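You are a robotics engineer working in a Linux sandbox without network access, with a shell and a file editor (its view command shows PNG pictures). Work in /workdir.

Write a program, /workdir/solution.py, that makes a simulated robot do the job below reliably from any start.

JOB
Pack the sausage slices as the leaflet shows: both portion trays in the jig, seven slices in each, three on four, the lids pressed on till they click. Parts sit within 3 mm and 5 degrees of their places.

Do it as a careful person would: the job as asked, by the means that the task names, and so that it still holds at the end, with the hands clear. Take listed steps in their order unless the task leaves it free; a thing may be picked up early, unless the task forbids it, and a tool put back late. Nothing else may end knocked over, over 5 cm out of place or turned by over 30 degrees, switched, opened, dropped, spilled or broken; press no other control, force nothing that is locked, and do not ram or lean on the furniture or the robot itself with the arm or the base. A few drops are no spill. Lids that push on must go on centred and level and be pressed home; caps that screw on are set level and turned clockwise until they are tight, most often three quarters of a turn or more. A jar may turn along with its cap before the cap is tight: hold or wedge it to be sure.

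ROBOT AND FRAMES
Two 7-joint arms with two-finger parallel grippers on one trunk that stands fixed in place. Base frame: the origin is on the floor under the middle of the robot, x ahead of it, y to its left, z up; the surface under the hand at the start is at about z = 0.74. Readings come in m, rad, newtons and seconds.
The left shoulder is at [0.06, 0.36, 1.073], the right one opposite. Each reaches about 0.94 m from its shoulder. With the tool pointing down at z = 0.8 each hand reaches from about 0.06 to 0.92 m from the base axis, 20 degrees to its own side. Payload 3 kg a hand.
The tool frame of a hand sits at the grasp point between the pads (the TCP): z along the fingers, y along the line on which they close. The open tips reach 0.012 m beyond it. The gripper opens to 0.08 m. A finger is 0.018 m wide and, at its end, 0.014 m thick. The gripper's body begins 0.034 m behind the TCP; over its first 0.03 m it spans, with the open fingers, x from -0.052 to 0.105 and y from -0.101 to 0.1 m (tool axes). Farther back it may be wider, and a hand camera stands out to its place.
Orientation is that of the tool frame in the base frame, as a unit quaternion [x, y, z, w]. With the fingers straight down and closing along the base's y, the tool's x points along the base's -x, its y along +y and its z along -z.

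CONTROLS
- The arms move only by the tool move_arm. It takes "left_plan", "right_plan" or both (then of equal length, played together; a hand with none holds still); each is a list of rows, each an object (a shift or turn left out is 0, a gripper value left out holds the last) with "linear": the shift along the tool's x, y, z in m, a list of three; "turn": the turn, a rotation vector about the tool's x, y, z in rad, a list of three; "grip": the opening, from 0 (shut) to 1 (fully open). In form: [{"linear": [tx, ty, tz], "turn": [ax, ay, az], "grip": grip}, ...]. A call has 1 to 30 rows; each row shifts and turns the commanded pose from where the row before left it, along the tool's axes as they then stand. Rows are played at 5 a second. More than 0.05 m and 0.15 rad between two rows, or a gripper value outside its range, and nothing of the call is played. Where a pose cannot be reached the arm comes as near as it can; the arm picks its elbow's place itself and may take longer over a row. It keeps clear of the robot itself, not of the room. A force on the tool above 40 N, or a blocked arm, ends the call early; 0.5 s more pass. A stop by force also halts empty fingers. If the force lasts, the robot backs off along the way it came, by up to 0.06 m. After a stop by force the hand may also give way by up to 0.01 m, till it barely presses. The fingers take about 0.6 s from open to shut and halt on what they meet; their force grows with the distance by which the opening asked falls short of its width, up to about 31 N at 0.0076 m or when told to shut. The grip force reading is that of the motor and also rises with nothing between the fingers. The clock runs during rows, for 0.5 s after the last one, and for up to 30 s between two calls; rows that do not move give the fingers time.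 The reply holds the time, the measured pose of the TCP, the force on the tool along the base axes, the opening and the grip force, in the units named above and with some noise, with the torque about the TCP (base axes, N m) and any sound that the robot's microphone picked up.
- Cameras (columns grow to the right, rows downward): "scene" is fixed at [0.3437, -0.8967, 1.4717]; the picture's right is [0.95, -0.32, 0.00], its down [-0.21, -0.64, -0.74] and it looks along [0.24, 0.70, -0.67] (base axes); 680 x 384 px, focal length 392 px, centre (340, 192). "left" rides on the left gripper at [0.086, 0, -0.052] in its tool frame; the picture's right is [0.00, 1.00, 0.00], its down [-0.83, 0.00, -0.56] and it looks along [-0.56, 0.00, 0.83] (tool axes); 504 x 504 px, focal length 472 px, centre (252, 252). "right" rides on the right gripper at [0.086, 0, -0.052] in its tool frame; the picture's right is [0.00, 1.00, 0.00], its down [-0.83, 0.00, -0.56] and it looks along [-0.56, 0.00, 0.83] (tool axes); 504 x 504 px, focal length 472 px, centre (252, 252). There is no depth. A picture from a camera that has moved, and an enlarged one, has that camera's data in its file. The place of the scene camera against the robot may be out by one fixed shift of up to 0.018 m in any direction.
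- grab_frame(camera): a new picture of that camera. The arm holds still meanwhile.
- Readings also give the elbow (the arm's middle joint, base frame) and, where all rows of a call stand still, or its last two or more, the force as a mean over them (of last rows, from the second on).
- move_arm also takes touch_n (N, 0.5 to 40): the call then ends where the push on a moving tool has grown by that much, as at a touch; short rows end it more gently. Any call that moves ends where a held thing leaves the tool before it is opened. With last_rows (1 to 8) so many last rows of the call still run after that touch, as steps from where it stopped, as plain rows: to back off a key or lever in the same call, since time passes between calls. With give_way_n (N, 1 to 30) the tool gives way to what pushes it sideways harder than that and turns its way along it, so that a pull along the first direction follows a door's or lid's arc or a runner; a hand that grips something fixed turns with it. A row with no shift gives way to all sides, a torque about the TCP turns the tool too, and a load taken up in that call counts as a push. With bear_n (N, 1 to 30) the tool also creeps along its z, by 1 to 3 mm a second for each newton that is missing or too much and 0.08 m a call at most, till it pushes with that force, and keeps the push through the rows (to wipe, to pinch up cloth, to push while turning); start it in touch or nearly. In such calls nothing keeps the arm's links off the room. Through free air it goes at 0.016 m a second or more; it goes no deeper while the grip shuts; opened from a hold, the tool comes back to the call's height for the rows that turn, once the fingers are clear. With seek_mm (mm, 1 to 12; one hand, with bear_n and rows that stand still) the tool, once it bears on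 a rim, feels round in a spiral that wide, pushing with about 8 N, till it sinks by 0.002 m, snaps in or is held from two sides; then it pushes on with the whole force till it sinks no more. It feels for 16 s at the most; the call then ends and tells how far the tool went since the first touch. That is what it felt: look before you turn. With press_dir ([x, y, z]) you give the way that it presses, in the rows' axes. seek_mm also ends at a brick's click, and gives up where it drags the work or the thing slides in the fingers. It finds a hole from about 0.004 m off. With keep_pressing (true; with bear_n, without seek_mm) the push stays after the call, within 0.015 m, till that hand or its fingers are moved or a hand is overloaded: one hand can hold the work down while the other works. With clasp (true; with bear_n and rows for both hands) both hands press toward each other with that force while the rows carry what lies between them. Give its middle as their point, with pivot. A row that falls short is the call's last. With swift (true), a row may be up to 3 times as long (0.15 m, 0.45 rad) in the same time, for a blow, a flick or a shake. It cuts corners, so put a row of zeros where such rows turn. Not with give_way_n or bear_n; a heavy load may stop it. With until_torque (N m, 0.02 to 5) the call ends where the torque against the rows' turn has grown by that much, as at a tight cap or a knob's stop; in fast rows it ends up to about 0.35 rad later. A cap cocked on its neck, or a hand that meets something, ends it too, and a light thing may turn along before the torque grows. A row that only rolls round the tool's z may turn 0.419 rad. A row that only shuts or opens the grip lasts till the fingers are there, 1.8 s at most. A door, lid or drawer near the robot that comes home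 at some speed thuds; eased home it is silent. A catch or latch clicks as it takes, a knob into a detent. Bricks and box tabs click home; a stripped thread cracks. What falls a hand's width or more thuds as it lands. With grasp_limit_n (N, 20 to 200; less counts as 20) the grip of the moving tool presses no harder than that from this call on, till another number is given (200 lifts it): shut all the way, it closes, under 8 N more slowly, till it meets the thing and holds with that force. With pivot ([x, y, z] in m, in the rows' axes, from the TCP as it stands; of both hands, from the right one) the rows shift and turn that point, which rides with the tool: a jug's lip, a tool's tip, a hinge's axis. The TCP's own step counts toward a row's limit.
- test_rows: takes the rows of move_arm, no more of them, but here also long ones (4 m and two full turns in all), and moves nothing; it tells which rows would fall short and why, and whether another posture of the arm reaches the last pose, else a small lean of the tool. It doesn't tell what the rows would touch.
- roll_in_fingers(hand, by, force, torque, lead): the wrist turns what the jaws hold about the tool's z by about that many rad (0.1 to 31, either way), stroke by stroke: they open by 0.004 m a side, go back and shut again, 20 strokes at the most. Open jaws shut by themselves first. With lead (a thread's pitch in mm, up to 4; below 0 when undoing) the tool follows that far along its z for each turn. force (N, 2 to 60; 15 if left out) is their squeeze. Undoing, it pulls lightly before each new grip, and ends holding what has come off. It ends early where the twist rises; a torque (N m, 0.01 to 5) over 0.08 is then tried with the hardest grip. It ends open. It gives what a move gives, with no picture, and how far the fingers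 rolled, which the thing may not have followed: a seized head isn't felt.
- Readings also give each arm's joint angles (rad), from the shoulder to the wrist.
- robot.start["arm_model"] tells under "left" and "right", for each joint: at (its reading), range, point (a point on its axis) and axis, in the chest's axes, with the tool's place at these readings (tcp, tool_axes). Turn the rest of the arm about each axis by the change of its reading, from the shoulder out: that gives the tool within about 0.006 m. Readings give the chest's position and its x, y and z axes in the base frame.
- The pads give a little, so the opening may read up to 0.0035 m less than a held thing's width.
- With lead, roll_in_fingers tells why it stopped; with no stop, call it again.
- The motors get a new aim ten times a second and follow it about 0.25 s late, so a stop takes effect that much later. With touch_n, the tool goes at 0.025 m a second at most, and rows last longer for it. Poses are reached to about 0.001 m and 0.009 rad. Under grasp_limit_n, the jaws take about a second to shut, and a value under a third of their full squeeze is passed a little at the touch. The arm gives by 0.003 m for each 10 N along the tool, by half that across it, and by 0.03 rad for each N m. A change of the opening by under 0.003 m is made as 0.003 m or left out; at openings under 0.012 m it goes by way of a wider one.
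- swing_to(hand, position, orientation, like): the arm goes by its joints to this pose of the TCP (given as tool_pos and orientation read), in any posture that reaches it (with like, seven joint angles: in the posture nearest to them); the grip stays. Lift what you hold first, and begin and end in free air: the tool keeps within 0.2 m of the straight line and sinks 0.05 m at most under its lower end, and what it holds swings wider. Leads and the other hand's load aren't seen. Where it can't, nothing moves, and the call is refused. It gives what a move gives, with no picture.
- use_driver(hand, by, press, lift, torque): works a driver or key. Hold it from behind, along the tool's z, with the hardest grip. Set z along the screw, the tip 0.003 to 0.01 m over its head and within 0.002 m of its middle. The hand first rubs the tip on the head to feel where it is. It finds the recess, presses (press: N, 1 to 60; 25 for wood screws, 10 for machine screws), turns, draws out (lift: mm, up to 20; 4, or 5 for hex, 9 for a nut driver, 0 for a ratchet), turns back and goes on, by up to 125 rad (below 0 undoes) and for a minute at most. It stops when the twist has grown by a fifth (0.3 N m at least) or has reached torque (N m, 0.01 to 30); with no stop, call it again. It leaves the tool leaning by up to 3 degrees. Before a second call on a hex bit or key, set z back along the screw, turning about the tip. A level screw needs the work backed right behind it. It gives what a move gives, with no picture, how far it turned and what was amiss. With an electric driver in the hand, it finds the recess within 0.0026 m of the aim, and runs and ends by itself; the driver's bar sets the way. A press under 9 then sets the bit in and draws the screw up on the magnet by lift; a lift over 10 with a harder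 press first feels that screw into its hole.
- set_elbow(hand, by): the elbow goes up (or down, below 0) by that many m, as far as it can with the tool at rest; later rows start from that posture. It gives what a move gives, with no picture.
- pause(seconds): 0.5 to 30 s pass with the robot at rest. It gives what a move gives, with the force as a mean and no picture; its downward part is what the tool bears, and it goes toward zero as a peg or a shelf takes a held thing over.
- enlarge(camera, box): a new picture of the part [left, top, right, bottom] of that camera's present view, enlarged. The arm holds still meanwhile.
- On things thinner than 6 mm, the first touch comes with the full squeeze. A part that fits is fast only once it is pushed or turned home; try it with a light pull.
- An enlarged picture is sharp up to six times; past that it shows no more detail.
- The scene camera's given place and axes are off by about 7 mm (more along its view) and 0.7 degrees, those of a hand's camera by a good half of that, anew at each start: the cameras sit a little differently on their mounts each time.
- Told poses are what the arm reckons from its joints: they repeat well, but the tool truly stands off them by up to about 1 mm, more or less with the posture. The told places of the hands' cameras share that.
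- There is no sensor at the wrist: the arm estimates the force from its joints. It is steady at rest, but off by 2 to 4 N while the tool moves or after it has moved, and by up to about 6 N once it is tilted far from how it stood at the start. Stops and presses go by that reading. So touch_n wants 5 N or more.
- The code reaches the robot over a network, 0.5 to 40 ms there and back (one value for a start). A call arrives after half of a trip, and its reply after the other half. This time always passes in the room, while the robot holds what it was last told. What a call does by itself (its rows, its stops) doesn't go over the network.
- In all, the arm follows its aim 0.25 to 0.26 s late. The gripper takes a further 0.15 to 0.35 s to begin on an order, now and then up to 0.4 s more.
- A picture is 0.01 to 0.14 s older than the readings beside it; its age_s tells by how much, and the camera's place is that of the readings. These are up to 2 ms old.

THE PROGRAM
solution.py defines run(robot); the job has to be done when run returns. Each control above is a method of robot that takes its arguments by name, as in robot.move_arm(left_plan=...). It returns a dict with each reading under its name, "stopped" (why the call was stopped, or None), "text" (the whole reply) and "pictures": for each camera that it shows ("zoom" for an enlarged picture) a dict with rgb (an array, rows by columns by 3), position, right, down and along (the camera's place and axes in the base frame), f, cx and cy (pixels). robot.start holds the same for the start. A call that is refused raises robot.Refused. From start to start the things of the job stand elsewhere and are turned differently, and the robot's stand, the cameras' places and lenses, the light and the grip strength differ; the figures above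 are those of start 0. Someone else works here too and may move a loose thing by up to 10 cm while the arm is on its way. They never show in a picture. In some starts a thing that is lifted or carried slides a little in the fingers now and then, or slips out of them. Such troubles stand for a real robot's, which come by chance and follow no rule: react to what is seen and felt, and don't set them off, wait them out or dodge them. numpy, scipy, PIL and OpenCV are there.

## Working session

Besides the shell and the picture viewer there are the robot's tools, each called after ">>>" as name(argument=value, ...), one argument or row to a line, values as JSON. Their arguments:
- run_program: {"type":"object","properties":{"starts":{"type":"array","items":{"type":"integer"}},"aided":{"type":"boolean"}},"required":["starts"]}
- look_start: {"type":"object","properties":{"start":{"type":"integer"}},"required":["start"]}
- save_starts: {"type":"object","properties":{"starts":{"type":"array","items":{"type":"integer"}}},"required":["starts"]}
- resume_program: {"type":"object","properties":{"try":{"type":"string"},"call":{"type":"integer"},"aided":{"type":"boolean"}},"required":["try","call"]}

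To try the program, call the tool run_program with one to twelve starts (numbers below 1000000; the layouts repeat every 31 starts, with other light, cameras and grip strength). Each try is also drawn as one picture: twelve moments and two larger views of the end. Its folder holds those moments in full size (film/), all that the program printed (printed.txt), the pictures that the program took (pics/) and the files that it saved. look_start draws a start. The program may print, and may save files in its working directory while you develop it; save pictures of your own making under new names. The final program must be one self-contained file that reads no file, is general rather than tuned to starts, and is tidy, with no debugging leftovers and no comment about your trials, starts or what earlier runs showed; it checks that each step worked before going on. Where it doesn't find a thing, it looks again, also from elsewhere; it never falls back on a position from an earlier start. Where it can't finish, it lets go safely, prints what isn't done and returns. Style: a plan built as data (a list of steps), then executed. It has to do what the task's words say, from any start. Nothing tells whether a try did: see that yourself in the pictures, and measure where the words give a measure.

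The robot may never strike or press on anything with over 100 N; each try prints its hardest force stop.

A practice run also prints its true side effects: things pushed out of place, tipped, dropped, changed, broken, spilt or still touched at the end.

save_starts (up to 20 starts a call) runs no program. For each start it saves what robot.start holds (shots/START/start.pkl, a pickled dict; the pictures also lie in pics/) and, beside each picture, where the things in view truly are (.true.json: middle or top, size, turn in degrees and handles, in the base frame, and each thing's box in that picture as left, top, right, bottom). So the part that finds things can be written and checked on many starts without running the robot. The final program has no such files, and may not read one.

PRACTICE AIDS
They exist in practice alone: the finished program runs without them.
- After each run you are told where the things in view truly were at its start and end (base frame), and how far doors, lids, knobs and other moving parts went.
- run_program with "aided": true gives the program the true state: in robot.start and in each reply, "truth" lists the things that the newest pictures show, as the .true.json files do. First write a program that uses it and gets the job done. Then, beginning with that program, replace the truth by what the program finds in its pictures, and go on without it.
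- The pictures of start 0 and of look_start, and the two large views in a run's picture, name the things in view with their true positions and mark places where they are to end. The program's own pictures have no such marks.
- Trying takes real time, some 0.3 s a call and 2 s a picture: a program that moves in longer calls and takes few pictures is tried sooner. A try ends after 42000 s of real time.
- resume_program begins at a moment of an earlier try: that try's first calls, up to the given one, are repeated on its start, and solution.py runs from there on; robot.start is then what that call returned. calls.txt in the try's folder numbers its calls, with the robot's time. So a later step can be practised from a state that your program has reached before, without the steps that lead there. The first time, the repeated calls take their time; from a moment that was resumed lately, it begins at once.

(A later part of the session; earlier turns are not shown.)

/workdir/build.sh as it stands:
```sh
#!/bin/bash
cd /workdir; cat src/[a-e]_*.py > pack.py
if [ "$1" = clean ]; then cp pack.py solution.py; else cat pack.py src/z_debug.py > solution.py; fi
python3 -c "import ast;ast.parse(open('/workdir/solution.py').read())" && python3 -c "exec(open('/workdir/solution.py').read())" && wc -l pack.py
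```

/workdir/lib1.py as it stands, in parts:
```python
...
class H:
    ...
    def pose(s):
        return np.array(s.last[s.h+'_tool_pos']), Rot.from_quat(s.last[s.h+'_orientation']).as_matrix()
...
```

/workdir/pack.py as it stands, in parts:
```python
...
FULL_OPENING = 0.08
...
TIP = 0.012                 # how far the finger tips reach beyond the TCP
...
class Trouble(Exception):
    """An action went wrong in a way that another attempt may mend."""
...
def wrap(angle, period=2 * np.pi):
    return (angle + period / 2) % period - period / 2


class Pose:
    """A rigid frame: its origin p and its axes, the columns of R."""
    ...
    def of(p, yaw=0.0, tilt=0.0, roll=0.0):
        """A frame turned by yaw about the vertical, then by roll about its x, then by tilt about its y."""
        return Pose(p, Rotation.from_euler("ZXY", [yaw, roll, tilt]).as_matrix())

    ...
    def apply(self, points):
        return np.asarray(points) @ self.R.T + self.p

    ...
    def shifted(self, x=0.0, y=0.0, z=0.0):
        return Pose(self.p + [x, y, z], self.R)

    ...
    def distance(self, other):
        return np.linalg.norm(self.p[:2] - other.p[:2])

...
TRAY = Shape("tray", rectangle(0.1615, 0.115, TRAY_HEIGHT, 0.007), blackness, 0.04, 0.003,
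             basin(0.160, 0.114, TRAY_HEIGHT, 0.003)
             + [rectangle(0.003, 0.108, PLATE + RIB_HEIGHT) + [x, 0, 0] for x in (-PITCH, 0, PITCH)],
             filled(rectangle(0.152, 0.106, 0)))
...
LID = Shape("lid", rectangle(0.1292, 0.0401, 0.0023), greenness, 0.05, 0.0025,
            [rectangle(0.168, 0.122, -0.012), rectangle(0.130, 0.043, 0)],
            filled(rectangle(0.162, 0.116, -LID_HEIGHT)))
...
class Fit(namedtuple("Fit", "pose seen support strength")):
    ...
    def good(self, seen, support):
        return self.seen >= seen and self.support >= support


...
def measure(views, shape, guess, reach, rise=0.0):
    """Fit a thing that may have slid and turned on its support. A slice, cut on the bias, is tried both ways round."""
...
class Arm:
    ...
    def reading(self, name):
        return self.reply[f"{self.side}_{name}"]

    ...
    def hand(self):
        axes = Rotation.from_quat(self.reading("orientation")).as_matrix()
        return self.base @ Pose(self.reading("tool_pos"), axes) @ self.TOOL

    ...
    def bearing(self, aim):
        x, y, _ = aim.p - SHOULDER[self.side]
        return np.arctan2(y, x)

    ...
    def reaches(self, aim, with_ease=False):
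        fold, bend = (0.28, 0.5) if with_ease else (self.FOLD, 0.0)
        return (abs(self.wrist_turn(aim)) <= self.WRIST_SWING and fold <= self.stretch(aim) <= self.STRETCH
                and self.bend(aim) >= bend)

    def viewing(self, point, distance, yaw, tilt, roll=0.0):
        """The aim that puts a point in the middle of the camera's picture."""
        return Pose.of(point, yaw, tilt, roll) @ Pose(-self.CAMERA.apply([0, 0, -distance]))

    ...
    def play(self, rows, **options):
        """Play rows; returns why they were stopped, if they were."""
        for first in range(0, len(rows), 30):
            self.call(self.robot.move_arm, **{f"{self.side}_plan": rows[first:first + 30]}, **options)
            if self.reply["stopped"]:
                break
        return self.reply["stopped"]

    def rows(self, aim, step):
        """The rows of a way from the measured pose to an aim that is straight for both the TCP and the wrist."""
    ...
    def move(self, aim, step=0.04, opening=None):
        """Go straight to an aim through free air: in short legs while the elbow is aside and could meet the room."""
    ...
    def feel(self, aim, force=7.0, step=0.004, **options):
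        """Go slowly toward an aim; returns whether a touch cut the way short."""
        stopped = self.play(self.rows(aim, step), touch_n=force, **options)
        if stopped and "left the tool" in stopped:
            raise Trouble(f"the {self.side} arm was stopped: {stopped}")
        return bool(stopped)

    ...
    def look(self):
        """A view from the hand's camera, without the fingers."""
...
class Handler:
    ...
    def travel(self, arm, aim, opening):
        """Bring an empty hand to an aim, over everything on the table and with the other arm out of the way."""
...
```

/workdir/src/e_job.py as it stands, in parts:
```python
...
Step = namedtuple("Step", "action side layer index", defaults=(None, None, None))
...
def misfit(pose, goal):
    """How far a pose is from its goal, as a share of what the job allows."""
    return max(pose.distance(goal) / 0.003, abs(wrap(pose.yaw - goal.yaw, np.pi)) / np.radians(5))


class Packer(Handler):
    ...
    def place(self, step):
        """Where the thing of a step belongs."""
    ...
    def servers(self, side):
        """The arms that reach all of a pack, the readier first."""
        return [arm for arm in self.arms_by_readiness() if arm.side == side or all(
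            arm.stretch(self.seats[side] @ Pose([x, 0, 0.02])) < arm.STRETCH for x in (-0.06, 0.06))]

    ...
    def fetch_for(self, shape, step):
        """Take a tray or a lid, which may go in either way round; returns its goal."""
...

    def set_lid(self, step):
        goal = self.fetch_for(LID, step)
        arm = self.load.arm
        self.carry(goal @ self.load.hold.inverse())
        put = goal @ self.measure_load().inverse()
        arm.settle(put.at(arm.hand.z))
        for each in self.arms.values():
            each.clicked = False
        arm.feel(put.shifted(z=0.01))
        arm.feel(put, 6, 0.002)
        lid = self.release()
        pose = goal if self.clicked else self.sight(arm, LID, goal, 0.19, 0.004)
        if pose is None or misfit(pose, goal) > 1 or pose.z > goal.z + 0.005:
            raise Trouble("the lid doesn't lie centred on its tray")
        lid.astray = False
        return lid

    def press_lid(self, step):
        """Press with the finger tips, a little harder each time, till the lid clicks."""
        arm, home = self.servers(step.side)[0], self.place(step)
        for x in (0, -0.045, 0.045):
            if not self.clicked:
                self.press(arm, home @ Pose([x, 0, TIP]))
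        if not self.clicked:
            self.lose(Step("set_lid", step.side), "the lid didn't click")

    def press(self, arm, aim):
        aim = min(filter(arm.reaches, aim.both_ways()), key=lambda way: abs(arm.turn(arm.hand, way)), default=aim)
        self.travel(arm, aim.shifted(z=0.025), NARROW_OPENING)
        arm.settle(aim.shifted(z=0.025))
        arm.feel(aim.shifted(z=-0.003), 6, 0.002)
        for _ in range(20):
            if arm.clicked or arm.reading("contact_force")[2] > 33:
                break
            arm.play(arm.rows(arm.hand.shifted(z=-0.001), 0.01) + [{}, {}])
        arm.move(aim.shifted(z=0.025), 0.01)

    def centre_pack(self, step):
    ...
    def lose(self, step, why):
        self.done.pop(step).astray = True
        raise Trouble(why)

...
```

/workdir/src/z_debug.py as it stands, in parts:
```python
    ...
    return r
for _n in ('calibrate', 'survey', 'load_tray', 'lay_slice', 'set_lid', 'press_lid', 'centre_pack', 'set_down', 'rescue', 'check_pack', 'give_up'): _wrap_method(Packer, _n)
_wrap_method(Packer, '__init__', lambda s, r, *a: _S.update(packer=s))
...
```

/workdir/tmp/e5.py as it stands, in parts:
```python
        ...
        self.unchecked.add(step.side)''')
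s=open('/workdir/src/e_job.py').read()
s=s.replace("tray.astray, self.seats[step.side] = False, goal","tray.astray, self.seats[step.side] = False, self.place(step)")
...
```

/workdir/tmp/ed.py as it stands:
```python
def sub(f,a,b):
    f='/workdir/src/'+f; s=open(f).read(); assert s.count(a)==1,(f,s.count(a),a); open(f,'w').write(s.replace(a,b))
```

```bash
cd /workdir/tmp && cat yawerr.py && cat off.py && cat smoke.py && cat fin.py && ls ../ && ls ../tries 2>/dev/null | tail -20
```

```text
from off import *
import re
for run in sys.argv[1:]:
    r=R_(run); rows=[]; held=[]; chk=False
    for i,l in enumerate(r.notes):
        m=re.match(r'\[ *(\d+)\] +(measure tray|best_fit slice) moved \[(.*?)\] (\S+) seen (\S+) sup (\S+) ERR \[(.*?)\] (\S+)',l)
        if 'check_pack' in l: chk=True
        if any(w in l for w in ('lay_slice','load_tray','set_lid','rescue')): chk=False
        if not m: continue
        n=int(m[1]); e=np.array(eval('['+m[7]+']'))[:2]; h=r.side(n)
        rep=next(x for nm,k,x in r.log[n-1::-1] if nm=='move_arm'); H=Arm(type('R',(),dict(start=rep)),h).hand
        if chk and 'slice' in m[2]: rows.append([h=='left',H.yaw,*e])
        elif 'in hand' in r.notes[i-1]: held.append([h=='left',H.yaw,*e])
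    A=np.array(rows); Hd=np.array(held)
    for h in (0,1):
        B=A[A[:,0]==h]; C=Hd[Hd[:,0]==h]
        if len(B)<5: continue
        o=f"{run} {'rl'[h]} looks "
        for y in np.unique(np.round(B[:,1]/np.radians(45))):
            m=np.round(B[:,1]/np.radians(45))==y; o+=f"{y*45:.0f}:({B[m,2].mean():.1f},{B[m,3].mean():.1f}) "
        o+='| held '
        for y in np.unique(np.round(C[:,1]/np.radians(45))):
            m=np.round(C[:,1]/np.radians(45))==y; o+=f"{y*45:.0f}:({C[m,2].mean():.1f},{C[m,3].mean():.1f}) "
        print(o)
import sys,pickle,json,time,glob
from PIL import Image
exec(open('/workdir/pack.py').read())
np.set_printoptions(precision=4,suppress=True,linewidth=170)
class Run:
    def __init__(s,n,st='*'):
        s.dir=glob.glob(f'/workdir/runs/{n:03d}_start{st}')[0]; s.start,s.log=pickle.load(open(s.dir+'/log.pkl','rb'))
        files=sorted(glob.glob(s.dir+'/pics/*.png'),key=lambda f:int(f.split('/')[-1].split('_')[0]))[3:]
        s.file=dict(zip([i+1 for i,(nm,k,r) in enumerate(s.log) if r.get('pictures')],files))
        s.notes=open(s.dir+'/notes.txt').read().split('\n'); s.mount={}; s.jig={}
        side=None
        for l in s.notes:
            w=l[7:].split()
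            if w[:1]==['calibrate']: side=w[1]
            if w[:1]==['mount']:
                s.mount[side]=np.array(eval(l[l.index('mount')+5:l.index('jig')]))/1000
                s.jig[side]=Pose.of(np.array(eval(l[l.index("jig")+3:l.rindex("]")+1]))/1000,float(w[-1]))
    def side(s,n): return s.log[n-1][1]['camera']
    def pic(s,n):
        p=dict(s.log[n-1][2]['pictures'][s.side(n)]); p['rgb']=np.array(Image.open(s.file[n]).convert('RGB')); return p
    def truth(s,n): return s.log[n-1][2].get('truth') or []
    def arm(s,n,mount=None):
        side=s.side(n); run=s
        class R:
            start=next((r for nm,k,r in s.log[n-1::-1] if nm=='move_arm'),s.start)
            def grab_frame(self,camera): return {'pictures':{camera:run.pic(n)}}
        a=Arm(R(),side); a.mount=(s.mount.get(side,np.zeros(6)) if mount is None else mount).copy(); a.base=s.jig['right']@s.jig[side].inverse() if side in s.jig else a.base; return a
    def view(s,n,mount=None): return s.arm(n,mount).look()
def tpose(t):
    n=t['name']; dz=0.011 if 'lid' in n else -0.016 if 'tray' in n else 0
    return Pose.of(np.array(t["centre"])+[0,0,dz],np.radians(t['yaw']+(0 if 'slice' in n else 90)))
def tshape(t): n=t['name']; return LID if 'lid' in n else TRAY if 'tray' in n else SLICE if 'slice' in n else None
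def draw(v,items=(),scale=1,gain=1,reach=0.0015):
    im=np.clip(v.rgb*gain*(0.6+0.4*v.clear[...,None]),0,255).astype('u1'); im=cv2.resize(im,None,fx=scale,fy=scale,interpolation=cv2.INTER_CUBIC)
    for sh,pose in items:
        P,N=silhouette(v,pose.apply(sh.outline)); off,found,seen,span,sc=edges(v,sh,P,N,reach)
        for p,o,f,se,n,k in zip(v.project(P),off,found,seen,N,sc):
            ok=f and abs(o)<max(1.8,0.0008*k)
            cv2.circle(im,tuple(np.rint((p+0.5)*scale-0.5).astype(int).tolist()),1,(0,255,0) if ok else (255,255,0) if se else (0,0,255),-1)
    return im
def tile(ims,n,out='/workdir/tmp/a.png',labels=None):
    H=max(i.shape[0] for i in ims);W=max(i.shape[1] for i in ims)
    C=np.zeros((-(-len(ims)//n)*H,n*W,3),np.uint8)
    for k,i in enumerate(ims):
        i=np.ascontiguousarray(i)
        if labels: cv2.putText(i,str(labels[k]),(4,14),0,0.45,(255,255,0),1)
        C[k//n*H:k//n*H+i.shape[0],k%n*W:k%n*W+i.shape[1]]=i
    Image.fromarray(C).save(out)
def show(f): return f"{np.round(f.pose.p*1000,1)} {np.degrees(f.pose.yaw):.1f} seen {f.seen:.2f} sup {f.support:.2f}"

def R_(a): a=a.split(':'); return Run(int(a[0]),*a[1:])
# replays the replies of an earlier run to solution.py, as a check for plain errors
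import sys,os
from off import R_
r=R_(sys.argv[1]); N=int(sys.argv[2])
os.makedirs('/tmp/smoke',exist_ok=True); os.chdir('/tmp/smoke')
class Done(BaseException): pass
class Rob:
    start=r.start; i=0; last=r.start
    class Refused(Exception): pass
    def __getattr__(s,name):
        def call(**k):
            while s.i<len(r.log) and r.log[s.i][0]=='set_elbow' and name!='set_elbow': s.i+=1
            if s.i>=min(N,len(r.log)): print('replayed',s.i); raise Done
            nm,kk,rep=r.log[s.i]
            if name=='set_elbow' and nm!=name: return s.last
            if nm!=name or (nm=='move_arm' and ('left_plan' in k)!=('left_plan' in kk)): print('diverged at',s.i+1,name,nm); raise Done
            s.i+=1; rep=dict(rep)
            if nm=='grab_frame': rep['pictures']={k['camera']:r.pic(s.i)}
            else: s.last=rep
            return rep
        return call
G={}; exec(open('/workdir/solution.py').read(),G)
try: G['run'](Rob())
except Done: pass
# final errors (mm) from the last truth seen of each run
from off import *
def final(run):
    r=R_(run); names=Counter(); jig=None
    for nm,k,rep in r.log:
        for t in rep.get('truth') or []:
            names[t['name']]+=1
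            if 'jig' in t['name']: jig=t
    T=next(r.truth(n) for n in range(len(r.log),0,-1) if sum('slice' in t['name'] for t in r.truth(n))==14)
    J=r.jig['right']; o=f"{run} jig est {np.round(J.p*1000,1)} {np.degrees(J.yaw):.2f} true {jig and (jig['centre'],jig['yaw'])}"
    for sg in (-1,1):
        seat=J@Pose([0,sg*POCKET_Y,0]); tr=min((t for t in T if t['name']=='portion tray'),key=lambda t:np.linalg.norm(np.array(t['centre'])-seat.p)); tp=tpose(tr)
        S=[t for t in T if 'slice' in t['name'] and np.linalg.norm(np.array(t['centre'])-tp.p)<0.08]
        E=[]
        for t in sorted(S,key=lambda t:t['centre'][0]):
            d=np.array(t['centre'])[:2]-tp.p[:2]; d[0]-=np.round(d[0]/(PITCH/2))*PITCH/2; E.append(d*1000)
        E=np.array(E); te=(tp.p-seat.p)[:2]*1000
        o+=f"\n   tray {np.round(te,1)} rel x {np.round(E[:,0],1)} y {np.round(E[:,1],0)} max rel {np.hypot(*E.T).max():.1f} abs {np.hypot(*(E+te).T).max():.1f}"
    return o,names
for run in sys.argv[1:]:
    try: o,names=final(run); print(o)
    except Exception as e: print(run,repr(e))
print(list(names))
build.sh
lib0.py
lib1.py
old
pack.py
pics
runs
shots
solution.py
src
start0
tmp
```

```bash
cd /workdir/tmp && python3 yawerr.py 25:6 25:9 25:10 25:11 26:11 26:14 24:5 24:7 24:8; for r in 025_start6 025_start9 025_start10 026_start11 026_start14; do echo == $r; awk '/set_lid/{f=1} f' ../runs/$r/notes.txt | grep -v 'stray\|elbow' | cut -c1-190 | head -48; done | head -150
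```

```text
25:6 r looks -0:(0.2,-0.5) 90:(-0.9,-0.3) 135:(-1.6,-1.1) 180:(-0.8,-2.2) | held 90:(0.2,-1.3) 
25:6 l looks -90:(-1.6,-1.2) -0:(-1.3,-0.9) 180:(-1.5,-0.7) | held -90:(-1.2,0.6) 
25:9 r looks -180:(0.1,-1.0) -0:(0.4,-0.7) 90:(0.1,-0.2) 135:(-0.1,-0.7) 180:(-0.1,-1.0) | held 90:(-0.2,-0.9) 
25:9 l looks -135:(-1.1,-0.0) -90:(-0.6,-0.7) 45:(0.0,-0.3) 180:(-0.8,0.0) | held -90:(0.0,0.4) 
25:10 r looks -180:(-2.1,0.2) -90:(-1.7,-0.8) 0:(-0.3,-0.8) 90:(-0.7,0.5) | held 90:(-0.5,-1.0) 
25:10 l looks -135:(-1.9,-0.9) -90:(-1.6,-0.7) -0:(-1.7,-0.3) 180:(-1.9,-1.0) | held -90:(-1.5,1.1) 
25:11 r looks -180:(-1.2,1.0) -0:(1.9,1.7) 90:(-0.3,2.7) | held 90:(0.8,1.6) 
25:11 l looks -180:(-0.3,2.0) -135:(-0.3,1.4) -90:(0.3,1.4) 0:(0.8,2.0) 180:(-0.1,2.2) | held -90:(0.8,2.1) 
26:11 r looks -180:(-1.4,1.0) -45:(1.7,-0.3) -0:(2.0,1.6) 45:(0.0,2.6) 90:(-0.6,2.9) | held 90:(0.7,1.6) 
26:11 l looks -90:(0.3,1.5) -45:(0.2,1.4) 0:(0.5,2.3) 45:(0.3,2.2) 135:(-0.7,2.2) | held -90:(0.8,2.4) 
26:14 r looks -180:(-0.6,0.3) -0:(0.4,-0.7) 45:(0.2,0.6) 90:(0.1,1.1) 135:(-0.9,0.6) | held 90:(0.2,0.2) 
26:14 l looks -135:(-0.3,0.3) -90:(-1.0,-0.1) 45:(-0.1,0.9) 135:(-0.4,1.2) 180:(-0.3,0.8) | held -90:(0.2,1.3) 
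24:5 r looks -180:(-1.0,-0.9) -45:(0.6,-0.4) 0:(0.5,0.0) 90:(-0.5,0.4) 180:(-0.8,-0.5) | held 90:(0.0,-0.1) 
24:5 l looks -135:(-0.3,0.7) -90:(-0.6,0.6) -0:(-1.1,1.2) 45:(-1.1,1.0) 180:(-1.4,-0.1) | held -90:(-0.9,2.2) 
24:7 r looks -180:(-1.1,0.2) -0:(0.2,-0.1) 90:(-0.5,0.9) 135:(-1.0,0.9) 180:(-1.1,0.1) | held 90:(0.3,0.3) 
24:7 l looks -180:(-1.1,0.2) -135:(-0.7,0.1) -90:(-0.5,-0.1) 45:(0.0,0.8) 180:(-0.9,0.3) | held -90:(0.3,0.8) 
24:8 r looks -180:(-0.8,-0.3) -90:(0.0,-1.3) -0:(0.5,-0.4) 90:(-0.2,0.7) | held 90:(0.2,-0.7) 
24:8 l looks -180:(-0.6,-0.6) -135:(-0.3,-0.7) -90:(-0.3,-0.5) -0:(-0.1,0.1) 180:(-0.4,0.1) | held -90:(0.2,1.2) 
== 025_start6
[ 935] set_lid  right
[ 938]     measure lid moved [1.6, -0.0, -0.0] 0.0 seen 1.00 sup 0.92 
[ 941]     measure lid moved [-2.0, -1.0, 0.0] -0.2 seen 1.00 sup 1.00 
[ 941]     grasp right [492.0, -559.0, 764.0] [31.0, 0.0, -0.0] open 0.062 hold [0.0, 0.0, -2.0]
[ 946]     pinch 0.0374 15.4
[ 948]     right STOP TEST DROP left the tool  [566.7, -260.7, 811.3] [0.2, -1.9, -0.1] 0.0513
[ 948] PRINT set_lid right: the right arm was stopped: TEST DROP left the tool
[ 950] rescue lid
[ 967] check_pack right
[ 969]     measure tray moved [-1.4, 0.3, -0.0] -0.1 seen 1.00 sup 0.85 ERR [-1.2, -1.2, -0.1] 0.1 tilt 0/0
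[ 969]     best_fit slice moved [-1.1, -0.7, 0.0] -0.3 seen 1.00 sup 0.86 ERR [-1.8, -1.0, -1.1] -0.1 tilt 0/0
[ 969]     best_fit slice moved [-0.1, -0.1, 0.0] 0.6 seen 1.00 sup 0.97 ERR [-1.8, -1.2, -1.1] -0.3 tilt 0/0
[ 969]     best_fit slice moved [-0.2, 0.5, 0.0] 1.0 seen 1.00 sup 0.86 ERR [-1.4, -0.7, -1.1] 0.1 tilt 0/0
[ 969]     SHIFT tray [1.4, -0.3, 0.0]
[ 970]     grasp right [579.0, -261.0, 781.0] [0.0, -0.0, 0.0] open 0.028 hold [-0.0, 55.0, -37.0]
[ 973]     pinch 0.002 20.1
[ 978]     measure tray moved [1.6, 0.8, 0.0] 0.4 seen 1.00 sup 0.85 ERR [-0.1, 0.2, -0.1] 0.6 tilt 0/0
[ 978]     best_fit slice moved [-1.1, -0.7, 0.0] 0.1 seen 1.00 sup 0.88 ERR [0.3, -0.8, -1.1] 0.7 tilt 0/0
[ 978]     best_fit slice moved [-0.1, -0.4, 0.0] 0.5 seen 1.00 sup 0.97 ERR [0.3, 0.3, -1.1] 0.1 tilt 0/0
[ 978]     best_fit slice moved [-0.1, 0.3, 0.0] 0.8 seen 1.00 sup 0.90 ERR [-0.2, -0.4, -1.1] 0.5 tilt 0/0
[ 978]     SHIFT tray [-1.6, -0.8, -0.0]
[ 979]     grasp right [582.0, -260.0, 781.0] [1.0, 0.0, 0.0] open 0.028 hold [0.0, 55.0, -37.0]
[ 983]     pinch 0.0024 21.0
[ 988]     measure tray moved [0.1, 0.4, -0.0] 0.1 seen 1.00 sup 0.99 ERR [0.4, -0.1, -0.1] 0.3 tilt 0/0
[ 988]     best_fit slice moved [-1.3, -1.2, 0.0] 0.3 seen 1.00 sup 0.91 ERR [-0.4, -0.6, -1.1] 0.7 tilt 0/0
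[ 988]     best_fit slice moved [-0.3, -0.6, 0.0] 0.7 seen 1.00 sup 0.97 ERR [0.5, -0.5, -1.1] 0.0 tilt 0/0
[ 988]     best_fit slice moved [-0.0, 1.1, 0.0] 0.9 seen 1.00 sup 0.91 ERR [0.4, -0.0, -1.1] 0.2 tilt 0/0
[ 988]     DRAG [541.0, -207.0, 763.0] [1.3, 1.2, -0.0] -0.3
[ 991]     right STOP stopped in row 7 (right hand): the force on the tool changed by as much as was asked; the commanded pose now lies on the row's line, as far along as t  [541.0, -205.9, 
[ 995]     measure tray moved [-0.1, 0.5, 0.0] 0.1 seen 1.00 sup 0.98 ERR [0.2, -0.0, -0.1] 0.3 tilt 0/0
[ 995]     best_fit slice moved [-0.8, -0.2, 0.0] 0.4 seen 1.00 sup 0.91 ERR [-0.1, -0.4, -1.1] 0.7 tilt 0/0
[ 995]     best_fit slice moved [-0.3, -0.5, 0.0] 0.6 seen 1.00 sup 0.96 ERR [0.4, -0.4, -1.1] -0.1 tilt 0/0
[ 995]     best_fit slice moved [-0.0, 1.2, 0.0] 0.8 seen 1.00 sup 0.90 ERR [0.1, 0.2, -1.1] 0.1 tilt 0/0
[ 995]     DRAG [580.0, -204.0, 763.0] [0.0, -1.2, -0.0] -0.8
[ 999]     right STOP stopped in row 7 (right hand): the force on the tool changed by as much as was asked; the commanded pose now lies on the row's line, as far along as t  [580.1, -203.8, 
[1003]     measure tray moved [0.1, 0.5, -0.0] 0.1 seen 1.00 sup 0.97 ERR [0.4, -0.0, -0.1] 0.3 tilt 0/0
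[1003]     best_fit slice moved [-0.7, -0.2, 0.0] 0.3 seen 1.00 sup 0.90 ERR [0.2, -0.4, -1.1] 0.6 tilt 0/0
[1003]     best_fit slice moved [-0.3, -0.6, 0.0] 0.7 seen 1.00 sup 0.96 ERR [0.5, -0.4, -1.1] 0.0 tilt 0/0
[1003]     best_fit slice moved [-0.3, -0.5, 0.0] 0.0 seen 1.00 sup 0.91 ERR [0.0, -0.5, -1.1] 0.3 tilt 0/0
[1003] set_lid  right
[1005]     measure lid moved [1.4, -0.2, -0.1] 0.1 seen 1.00 sup 0.94 
[1008]     measure lid moved [-0.9, -1.4, -0.2] -0.1 seen 1.00 sup 0.88 
[1008]     grasp right [549.0, -332.0, 766.0] [6.0, -0.0, 9.0] open 0.062 hold [0.0, 0.0, -2.0]
[1009]     right STOP stopped in row 9 (right hand): the force on the tool changed by as much as was asked; the commanded pose now lies on the row's line, as far along as t  [549.1, -331.4, 
[1014]     right STOP stopped in row 1 (right hand): the force on the tool passed its limit at 40 N (the readings are from after the stop); the commanded pose is now the me ['stops so far: 1
[1016] PRINT set_lid right: the lid isn't between the fingers
[1016] rescue lid
[1025] check_pack right
== 025_start9
[ 742] set_lid  right
[ 744]     measure lid moved [-0.2, 1.0, -0.0] -0.0 seen 1.00 sup 0.99 
[ 747]     measure lid moved [-0.6, 0.3, 0.0] 0.1 seen 1.00 sup 1.00 
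[ 747]     grasp right [479.0, -552.0, 764.0] [-28.0, 0.0, 0.0] open 0.062 hold [0.0, -0.0, -2.0]
[ 750]     pinch 0.0375 15.8
[ 752]     right STOP TEST DROP left the tool  [608.7, -258.3, 810.6] [-0.5, 0.4, 0.3] 0.0515
[ 752] PRINT set_lid right: the right arm was stopped: TEST DROP left the tool
[ 754] rescue lid
[ 765]     grasp right [587.0, -311.0, 779.0] [-9.0, 0.0, 17.0] open 0.062 hold [-0.0, 0.0, -2.0]
[ 768]     pinch 0.0375 16.4
[ 768] set_down
[ 773] rescue lid
[ 782] check_pack right
[ 784]     measure tray moved [0.7, 0.5, 0.0] 0.4 seen 1.00 sup 0.93 ERR [-0.1, -0.6, -0.3] 0.6 tilt 0/0
[ 784]     best_fit slice moved [-0.2, -0.1, 0.0] -0.4 seen 1.00 sup 0.95 ERR [-0.9, -1.1, -1.3] 0.2 tilt 0/0
[ 784]     best_fit slice moved [0.0, 0.0, 0.0] -0.5 seen 1.00 sup 0.94 ERR [0.4, -0.2, -1.3] 0.1 tilt 0/0
[ 784]     best_fit slice moved [-0.4, 0.9, 0.0] -0.3 seen 1.00 sup 0.96 ERR [0.4, -0.8, -1.3] -0.7 tilt 0/0
[ 784] set_lid  right
[ 786]     measure lid moved [-0.6, -0.3, 0.0] -0.1 seen 1.00 sup 1.00 
[ 789]     measure lid moved [0.2, 0.4, 0.0] 0.0 seen 1.00 sup 0.64 
[ 789]     grasp right [478.0, -553.0, 762.0] [-28.0, 0.0, 0.0] open 0.062 hold [0.0, -0.0, -2.0]
[ 792]     pinch 0.0375 15.2
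[ 794]     in hand
[ 795]     best_fit lid moved [0.8, 0.8, 0.0] -0.1 seen 0.36 sup 0.64 
[ 802]     measure lid moved [0.0, -1.1, 0.9] 0.1 seen 1.00 sup 1.00 
[ 802] press_lid  right
[ 804]     right STOP stopped in row 15 (right hand): the force on the tool changed by as much as was asked; the commanded pose now lies on the row's line, as far along as   [631.5, -205.3, 
[ 812]     right   ['heard: snap'] [632.0, -204.9, 803.4] [-2.7, 0.4, 16.1] 0.0138
[ 816]     measure lid moved [0.4, 0.1, -0.0] 0.4 seen 1.00 sup 1.00 
[ 816] set_lid  left
[ 820]     measure lid moved [0.6, 1.2, -0.0] 0.0 seen 1.00 sup 0.99 
[ 823]     measure lid moved [-0.6, 1.2, 0.0] 0.0 seen 1.00 sup 1.00 
[ 823]     grasp left [563.0, 347.0, 764.0] [-71.0, 0.0, 0.0] open 0.062 hold [0.0, -0.0, -2.0]
[ 826]     pinch 0.0375 15.4
[ 828]     left STOP TEST DROP left the tool  [631.0, -54.1, 828.0] [2.6, 0.3, -0.2] 0.0515
[ 828] PRINT set_lid left: the left arm was stopped: TEST DROP left the tool
[ 830] rescue lid
[ 841]     grasp left [631.0, -60.0, 796.0] [0.0, 0.0, 0.0] open 0.062 hold [0.0, 0.0, -2.0]
[ 846]     pinch 0.0437 19.0
[ 846] set_down
[ 854] rescue lid
[ 863] check_pack left
[ 865]     measure tray moved [-0.3, -0.2, 0.0] -0.1 seen 1.00 sup 0.99 ERR [-0.6, -0.3, -0.3] 0.1 tilt 0/0
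[ 865]     best_fit slice moved [-0.4, -0.1, 0.0] 0.1 seen 1.00 sup 0.94 ERR [-1.5, -0.5, -1.3] 0.2 tilt 0/0
[ 865]     best_fit slice moved [-0.6, -0.7, 0.0] -0.6 seen 1.00 sup 0.90 ERR [-0.7, 0.0, -1.3] -0.5 tilt 0/0
[ 865]     best_fit slice moved [0.7, 0.8, 0.0] -1.3 seen 1.00 sup 0.94 ERR [-1.0, 0.4, -1.3] -0.2 tilt 0/0
[ 865] set_lid  left
[ 867]     measure lid moved [-0.4, 0.4, 0.0] 0.0 seen 1.00 sup 1.00 
== 025_start10
[ 921] set_lid  right
[ 924]     measure lid moved [-0.4, 1.9, -0.0] -0.0 seen 1.00 sup 0.91 
[ 927]     measure lid moved [-0.9, 1.0, -0.0] 0.1 seen 1.00 sup 0.92 
[ 927]     grasp right [474.0, -566.0, 764.0] [-76.0, 0.0, 0.0] open 0.062 hold [-0.0, 0.0, -2.0]
[ 930]     pinch 0.0376 12.4
[ 932]     right STOP TEST DROP left the tool  [564.6, -261.2, 812.0] [-0.4, -0.7, 2.0] 0.0516
[ 932] PRINT set_lid right: the right arm was stopped: TEST DROP left the tool
[ 934] rescue lid
[ 953]     grasp right [549.0, -323.0, 781.0] [-25.0, 2.0, 17.0] open 0.062 hold [-0.0, 0.0, -2.0]
[ 957]     pinch 0.0377 13.2
[ 957] set_down
[ 961] rescue lid
[ 970] check_pack right
[ 972]     measure tray moved [-1.3, -0.9, -0.0] -0.1 seen 0.97 sup 0.99 ERR [-1.9, -0.8, 0.2] 0.3 tilt 0/0
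[ 972]     best_fit slice moved [-0.2, 0.7, 0.0] 0.0 seen 1.00 sup 0.95 ERR [-1.6, -1.3, -0.8] 0.3 tilt 0/0
[ 972]     best_fit slice moved [0.4, 0.4, -0.0] -1.5 seen 1.00 sup 0.95 ERR [-1.9, -0.3, -0.8] -0.2 tilt 0/0
[ 972]     best_fit slice moved [-0.8, -0.1, 0.0] 0.3 seen 1.00 sup 0.89 ERR [-1.6, -0.9, -0.8] 0.6 tilt 0/0
[ 972]     SHIFT tray [1.3, 0.9, 0.0]
[ 973]     grasp right [579.0, -261.0, 782.0] [0.0, 0.0, -0.0] open 0.028 hold [0.0, 55.0, -37.0]
[ 977]     pinch 0.002 20.8
[ 982]     measure tray moved [0.8, -1.0, 0.0] 0.3 seen 1.00 sup 0.98 ERR [0.2, -1.0, 0.2] 0.7 tilt 0/0
[ 982]     best_fit slice moved [-0.3, 1.5, 0.0] 0.1 seen 1.00 sup 0.94 ERR [-0.6, -0.9, -0.8] 0.8 tilt 0/0
[ 982]     best_fit slice moved [0.4, 1.0, -0.0] -1.7 seen 1.00 sup 0.96 ERR [0.0, -0.5, -0.8] 0.0 tilt 0/0
[ 982]     best_fit slice moved [-0.8, 0.6, 0.0] 0.2 seen 1.00 sup 0.91 ERR [-0.6, -1.4, -0.8] -0.1 tilt 0/0
[ 982]     SHIFT tray [-0.8, 1.0, -0.0]
[ 983]     grasp right [582.0, -261.0, 782.0] [1.0, 0.0, 0.0] open 0.028 hold [0.0, 55.0, -37.0]
[ 988]     pinch 0.002 20.6
[ 993]     measure tray moved [-0.1, -1.4, -0.0] 0.0 seen 1.00 sup 0.99 ERR [0.4, -0.4, 0.2] 0.4 tilt 0/0
[ 993]     best_fit slice moved [-0.7, 1.7, 0.0] 0.7 seen 1.00 sup 0.93 ERR [-0.9, -1.0, -0.8] 0.1 tilt 0/0
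[ 993]     best_fit slice moved [-0.1, 1.7, -0.0] -1.3 seen 1.00 sup 0.96 ERR [-0.3, -0.5, -0.8] 0.1 tilt 0/0
[ 993]     best_fit slice moved [-1.2, 1.2, 0.0] 0.6 seen 1.00 sup 0.92 ERR [0.2, -1.3, -0.8] 0.0 tilt 0/0
[ 993]     SHIFT tray [0.1, 1.4, 0.0]
[ 994]     grasp right [581.0, -262.0, 782.0] [0.0, 0.0, 0.0] open 0.028 hold [0.0, 55.0, -37.0]
[ 999]     pinch 0.002 20.1
[1004]     measure tray moved [-0.0, -1.5, -0.0] -0.1 seen 1.00 sup 0.98 ERR [-0.6, -0.5, 0.2] 0.3 tilt 0/0
[1004]     best_fit slice moved [-1.0, 1.8, 0.0] 0.8 seen 1.00 sup 0.92 ERR [-1.1, -0.9, -0.8] 0.1 tilt 0/0
[1004]     best_fit slice moved [-0.2, 2.0, -0.0] -1.1 seen 1.00 sup 0.96 ERR [-0.4, -0.3, -0.8] 0.2 tilt 0/0
[1004]     best_fit slice moved [-1.4, 1.5, 0.0] 0.9 seen 1.00 sup 0.92 ERR [-0.0, -1.0, -0.8] 0.2 tilt 0/0
[1004]     DRAG [541.0, -205.0, 763.0] [1.0, -1.8, -0.0] -0.8
[1009]     right STOP stopped in row 7 (right hand): the force on the tool changed by as much as was asked; the commanded pose now lies on the row's line, as far along as t  [541.4, -204.9, 
[1013]     measure tray moved [0.3, -1.7, 0.0] -0.1 seen 1.00 sup 0.99 ERR [-0.2, -0.7, 0.2] 0.3 tilt 0/0
[1013]     best_fit slice moved [0.3, 0.0, 0.0] -0.2 seen 1.00 sup 0.94 ERR [-0.5, -0.8, -0.8] 0.1 tilt 0/0
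[1013]     best_fit slice moved [-0.2, 2.0, -0.0] -1.1 seen 1.00 sup 0.95 ERR [0.1, -0.5, -0.8] 0.2 tilt 0/0
[1013]     best_fit slice moved [-1.4, 1.5, 0.0] 0.8 seen 1.00 sup 0.90 ERR [0.3, -1.2, -0.8] 0.1 tilt 0/0
[1013]     DRAG [619.0, -204.0, 763.0] [0.2, -2.0, 0.0] 1.1
[1016]     right STOP stopped in row 7 (right hand): the force on the tool changed by as much as was asked; the commanded pose now lies on the row's line, as far along as t  [618.7, -204.7, 
[1020]     measure tray moved [0.2, -1.5, -0.0] -0.1 seen 1.00 sup 0.99 ERR [-0.4, -0.5, 0.2] 0.3 tilt 0/0
[1020]     best_fit slice moved [0.3, -0.0, 0.0] -0.2 seen 1.00 sup 0.94 ERR [-0.6, -0.7, -0.8] 0.1 tilt 0/0
== 026_start11
[ 814] set_lid  right
[ 817]     measure lid moved [0.4, -0.8, -0.0] 0.0 seen 1.00 sup 0.87 
```

```bash
cd /workdir/tmp && cat ed.py && cat > e1.py <<'EOF'
from ed import sub
f='/workdir/src/e_job.py'
sub(f,'''    def set_lid(self, step):
        goal = self.fetch_for(LID, step)
''','''    def gauge_seat(self, side):
        """Measure a tray from two opposite sides, which cancels what is left of the camera's error."""
        arm, seat, poses = self.arms[side], self.seats[side], []
        for turn in (-np.pi / 2, np.pi / 2):
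            aim = arm.viewing(seat.apply([0, 0, 0.02]), 0.215, arm.bearing(seat) + turn, 0.5)
            if arm.reaches(aim):
                self.travel(arm, aim, FULL_OPENING)
                result = measure([arm.look()], TRAY, seat, 0.005)
                poses += [result.pose] * result.good(0.5, 0.6)
        if len(poses) == 2:
            first, second = poses
            self.seats[side] = Pose.of((first.p + second.p) / 2, first.yaw + wrap(second.yaw - first.yaw) / 2)

    def set_lid(self, step):
        self.gauge_seat(step.side)
        goal = self.fetch_for(LID, step)
''')
sub(f,'''        if pose is None or misfit(pose, goal) > 1 or pose.z > goal.z + 0.005:
            raise Trouble("the lid doesn't lie centred on its tray")
''','''        if pose is None or pose.distance(goal) > 0.007:
            raise Trouble("the lid doesn't lie centred on its tray")
''')
sub(f,'''        """Press with the finger tips, a little harder each time, till the lid clicks."""
        arm, home = self.servers(step.side)[0], self.place(step)
        for x in (0, -0.045, 0.045):
            if not self.clicked:
                self.press(arm, home @ Pose([x, 0, TIP]))
        if not self.clicked:
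            self.lose(Step("set_lid", step.side), "the lid didn't click")

    def press(self, arm, aim):
''','''        """Press with the finger tips, in the middle and then toward each end, till the lid clicks."""
        arm, home = self.servers(step.side)[0], self.place(step)
        for x in (0, -0.045, 0.045):
            if self.clicked or not self.press(arm, home @ Pose([x, 0, TIP])):
                break
        if not self.clicked:
            self.lose(Step("set_lid", step.side), "the lid didn't click")

    def press(self, arm, aim):
        """Feel whether the lid lies down on its rim, and return that. If so, press it, ever a little harder."""
''')
sub(f,'''        arm.feel(aim.shifted(z=-0.003), 6, 0.002)
        for _ in range(20):
            if arm.clicked or arm.reading("contact_force")[2] > 33:
                break
            arm.play(arm.rows(arm.hand.shifted(z=-0.001), 0.01) + [{}, {}])
        arm.move(aim.shifted(z=0.025), 0.01)
''','''        seated = any(arm.feel(aim.shifted(z=-0.003), 6, 0.002) and arm.hand.z < aim.z + 0.0035 for _ in range(2))
        for _ in range(20):
            if not seated or arm.clicked or arm.reading("contact_force")[2] > 33:
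                break
            arm.play(arm.rows(arm.hand.shifted(z=-0.001), 0.01) + [{}, {}])
        arm.move(aim.shifted(z=0.025), 0.01)
        return seated
''')
EOF
python3 e1.py && cd .. && sed -i "s/'set_lid', 'press_lid', /'set_lid', 'gauge_seat', 'press_lid', /" src/z_debug.py && ./build.sh && grep -h -A3 'press_lid' runs/02[4-6]_start*/notes.txt | grep STOP | sed 's/.*as t//; s/.*as far along as//' | cut -c1-100
```

```text
def sub(f,a,b):
    f='/workdir/src/'+f; s=open(f).read(); assert s.count(a)==1,(f,s.count(a),a); open(f,'w').write(s.replace(a,b))Traceback (most recent call last):
  File "/workdir/tmp/e1.py", line 3, in <module>
    sub(f,'''    def set_lid(self, step):
    ~~~^^^^^^^^^^^^^^^^^^^^^^^^^^^^^^^^^^
            goal = self.fetch_for(LID, step)
            ^^^^^^^^^^^^^^^^^^^^^^^^^^^^^^^^
    ...<15 lines>...
            goal = self.fetch_for(LID, step)
            ^^^^^^^^^^^^^^^^^^^^^^^^^^^^^^^^
    ''')
    ^^^^
  File "/workdir/tmp/ed.py", line 2, in sub
    f='/workdir/src/'+f; s=open(f).read(); assert s.count(a)==1,(f,s.count(a),a); open(f,'w').write(s.replace(a,b))
                           ~~~~^^^
FileNotFoundError: [Errno 2] No such file or directory: '/workdir/src//workdir/src/e_job.py'
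```

```bash
cd /workdir/tmp && sed -i "s#f='/workdir/src/e_job.py'#f='e_job.py'#" e1.py && python3 e1.py && cd .. && sed -i "s/'set_lid', 'press_lid', /'set_lid', 'gauge_seat', 'press_lid', /" src/z_debug.py && ./build.sh && grep -h -A3 'press_lid' runs/02[4-6]_start*/notes.txt | grep STOP | sed 's/.*  \[/[/' | cut -c1-100; cd tmp; python3 smoke.py 25:9 200
```

```text
1355 pack.py
[632.8, -104.2, 805.7] [-0.3, 2.0, 1.7] 0.014
[630.2, 48.4, 804.8] [-0.1, -0.4, 0.6] 0.014
[631.4, -202.5, 805.4] [-0.4, 0.0, 1.1] 0.015
[630.9, -52.9, 805.4] [-1.7, -0.8, -2.0] 0.015
[582.8, -205.0, 805.6] [-0.9, 0.4, 3.3] 0.014
[580.8, -53.1, 805.4] [0.3, 1.2, 2.6] 0.014
[581.1, -207.1, 805.1] [0.0, 0.2, 2.2] 0.014
[581.6, -52.9, 805.8] [-0.8, 0.6, 1.6] 0.014
[632.9, -153.0, 805.1] [-1.7, -1.5, 2.3] 0.0151
[631.1, -2.6, 805.5] [-1.9, 1.4, 1.4] 0.0128
[581.4, -204.6, 805.0] [-0.2, -0.6, -0.4] 0.015
[580.1, -54.8, 806.2] [0.0, -0.2, 0.5] 0.015
[631.5, -205.3, 805.2] [0.2, 2.3, 2.1] 0.014
[630.5, -53.6, 804.9] [1.3, -1.1, 1.7] 0.014
[633.6, -154.0, 805.2] [-0.8, -2.0, 2.6] 0.0151
[629.5, -2.8, 805.6] [-2.1, 0.8, 0.9] 0.0151
[632.2, -105.4, 805.7] [-1.1, 0.0, 1.5] 0.014
[632.2, 48.3, 805.6] [0.1, 1.6, 0.8] 0.014
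diverged at 102 move_arm grab_frame
```

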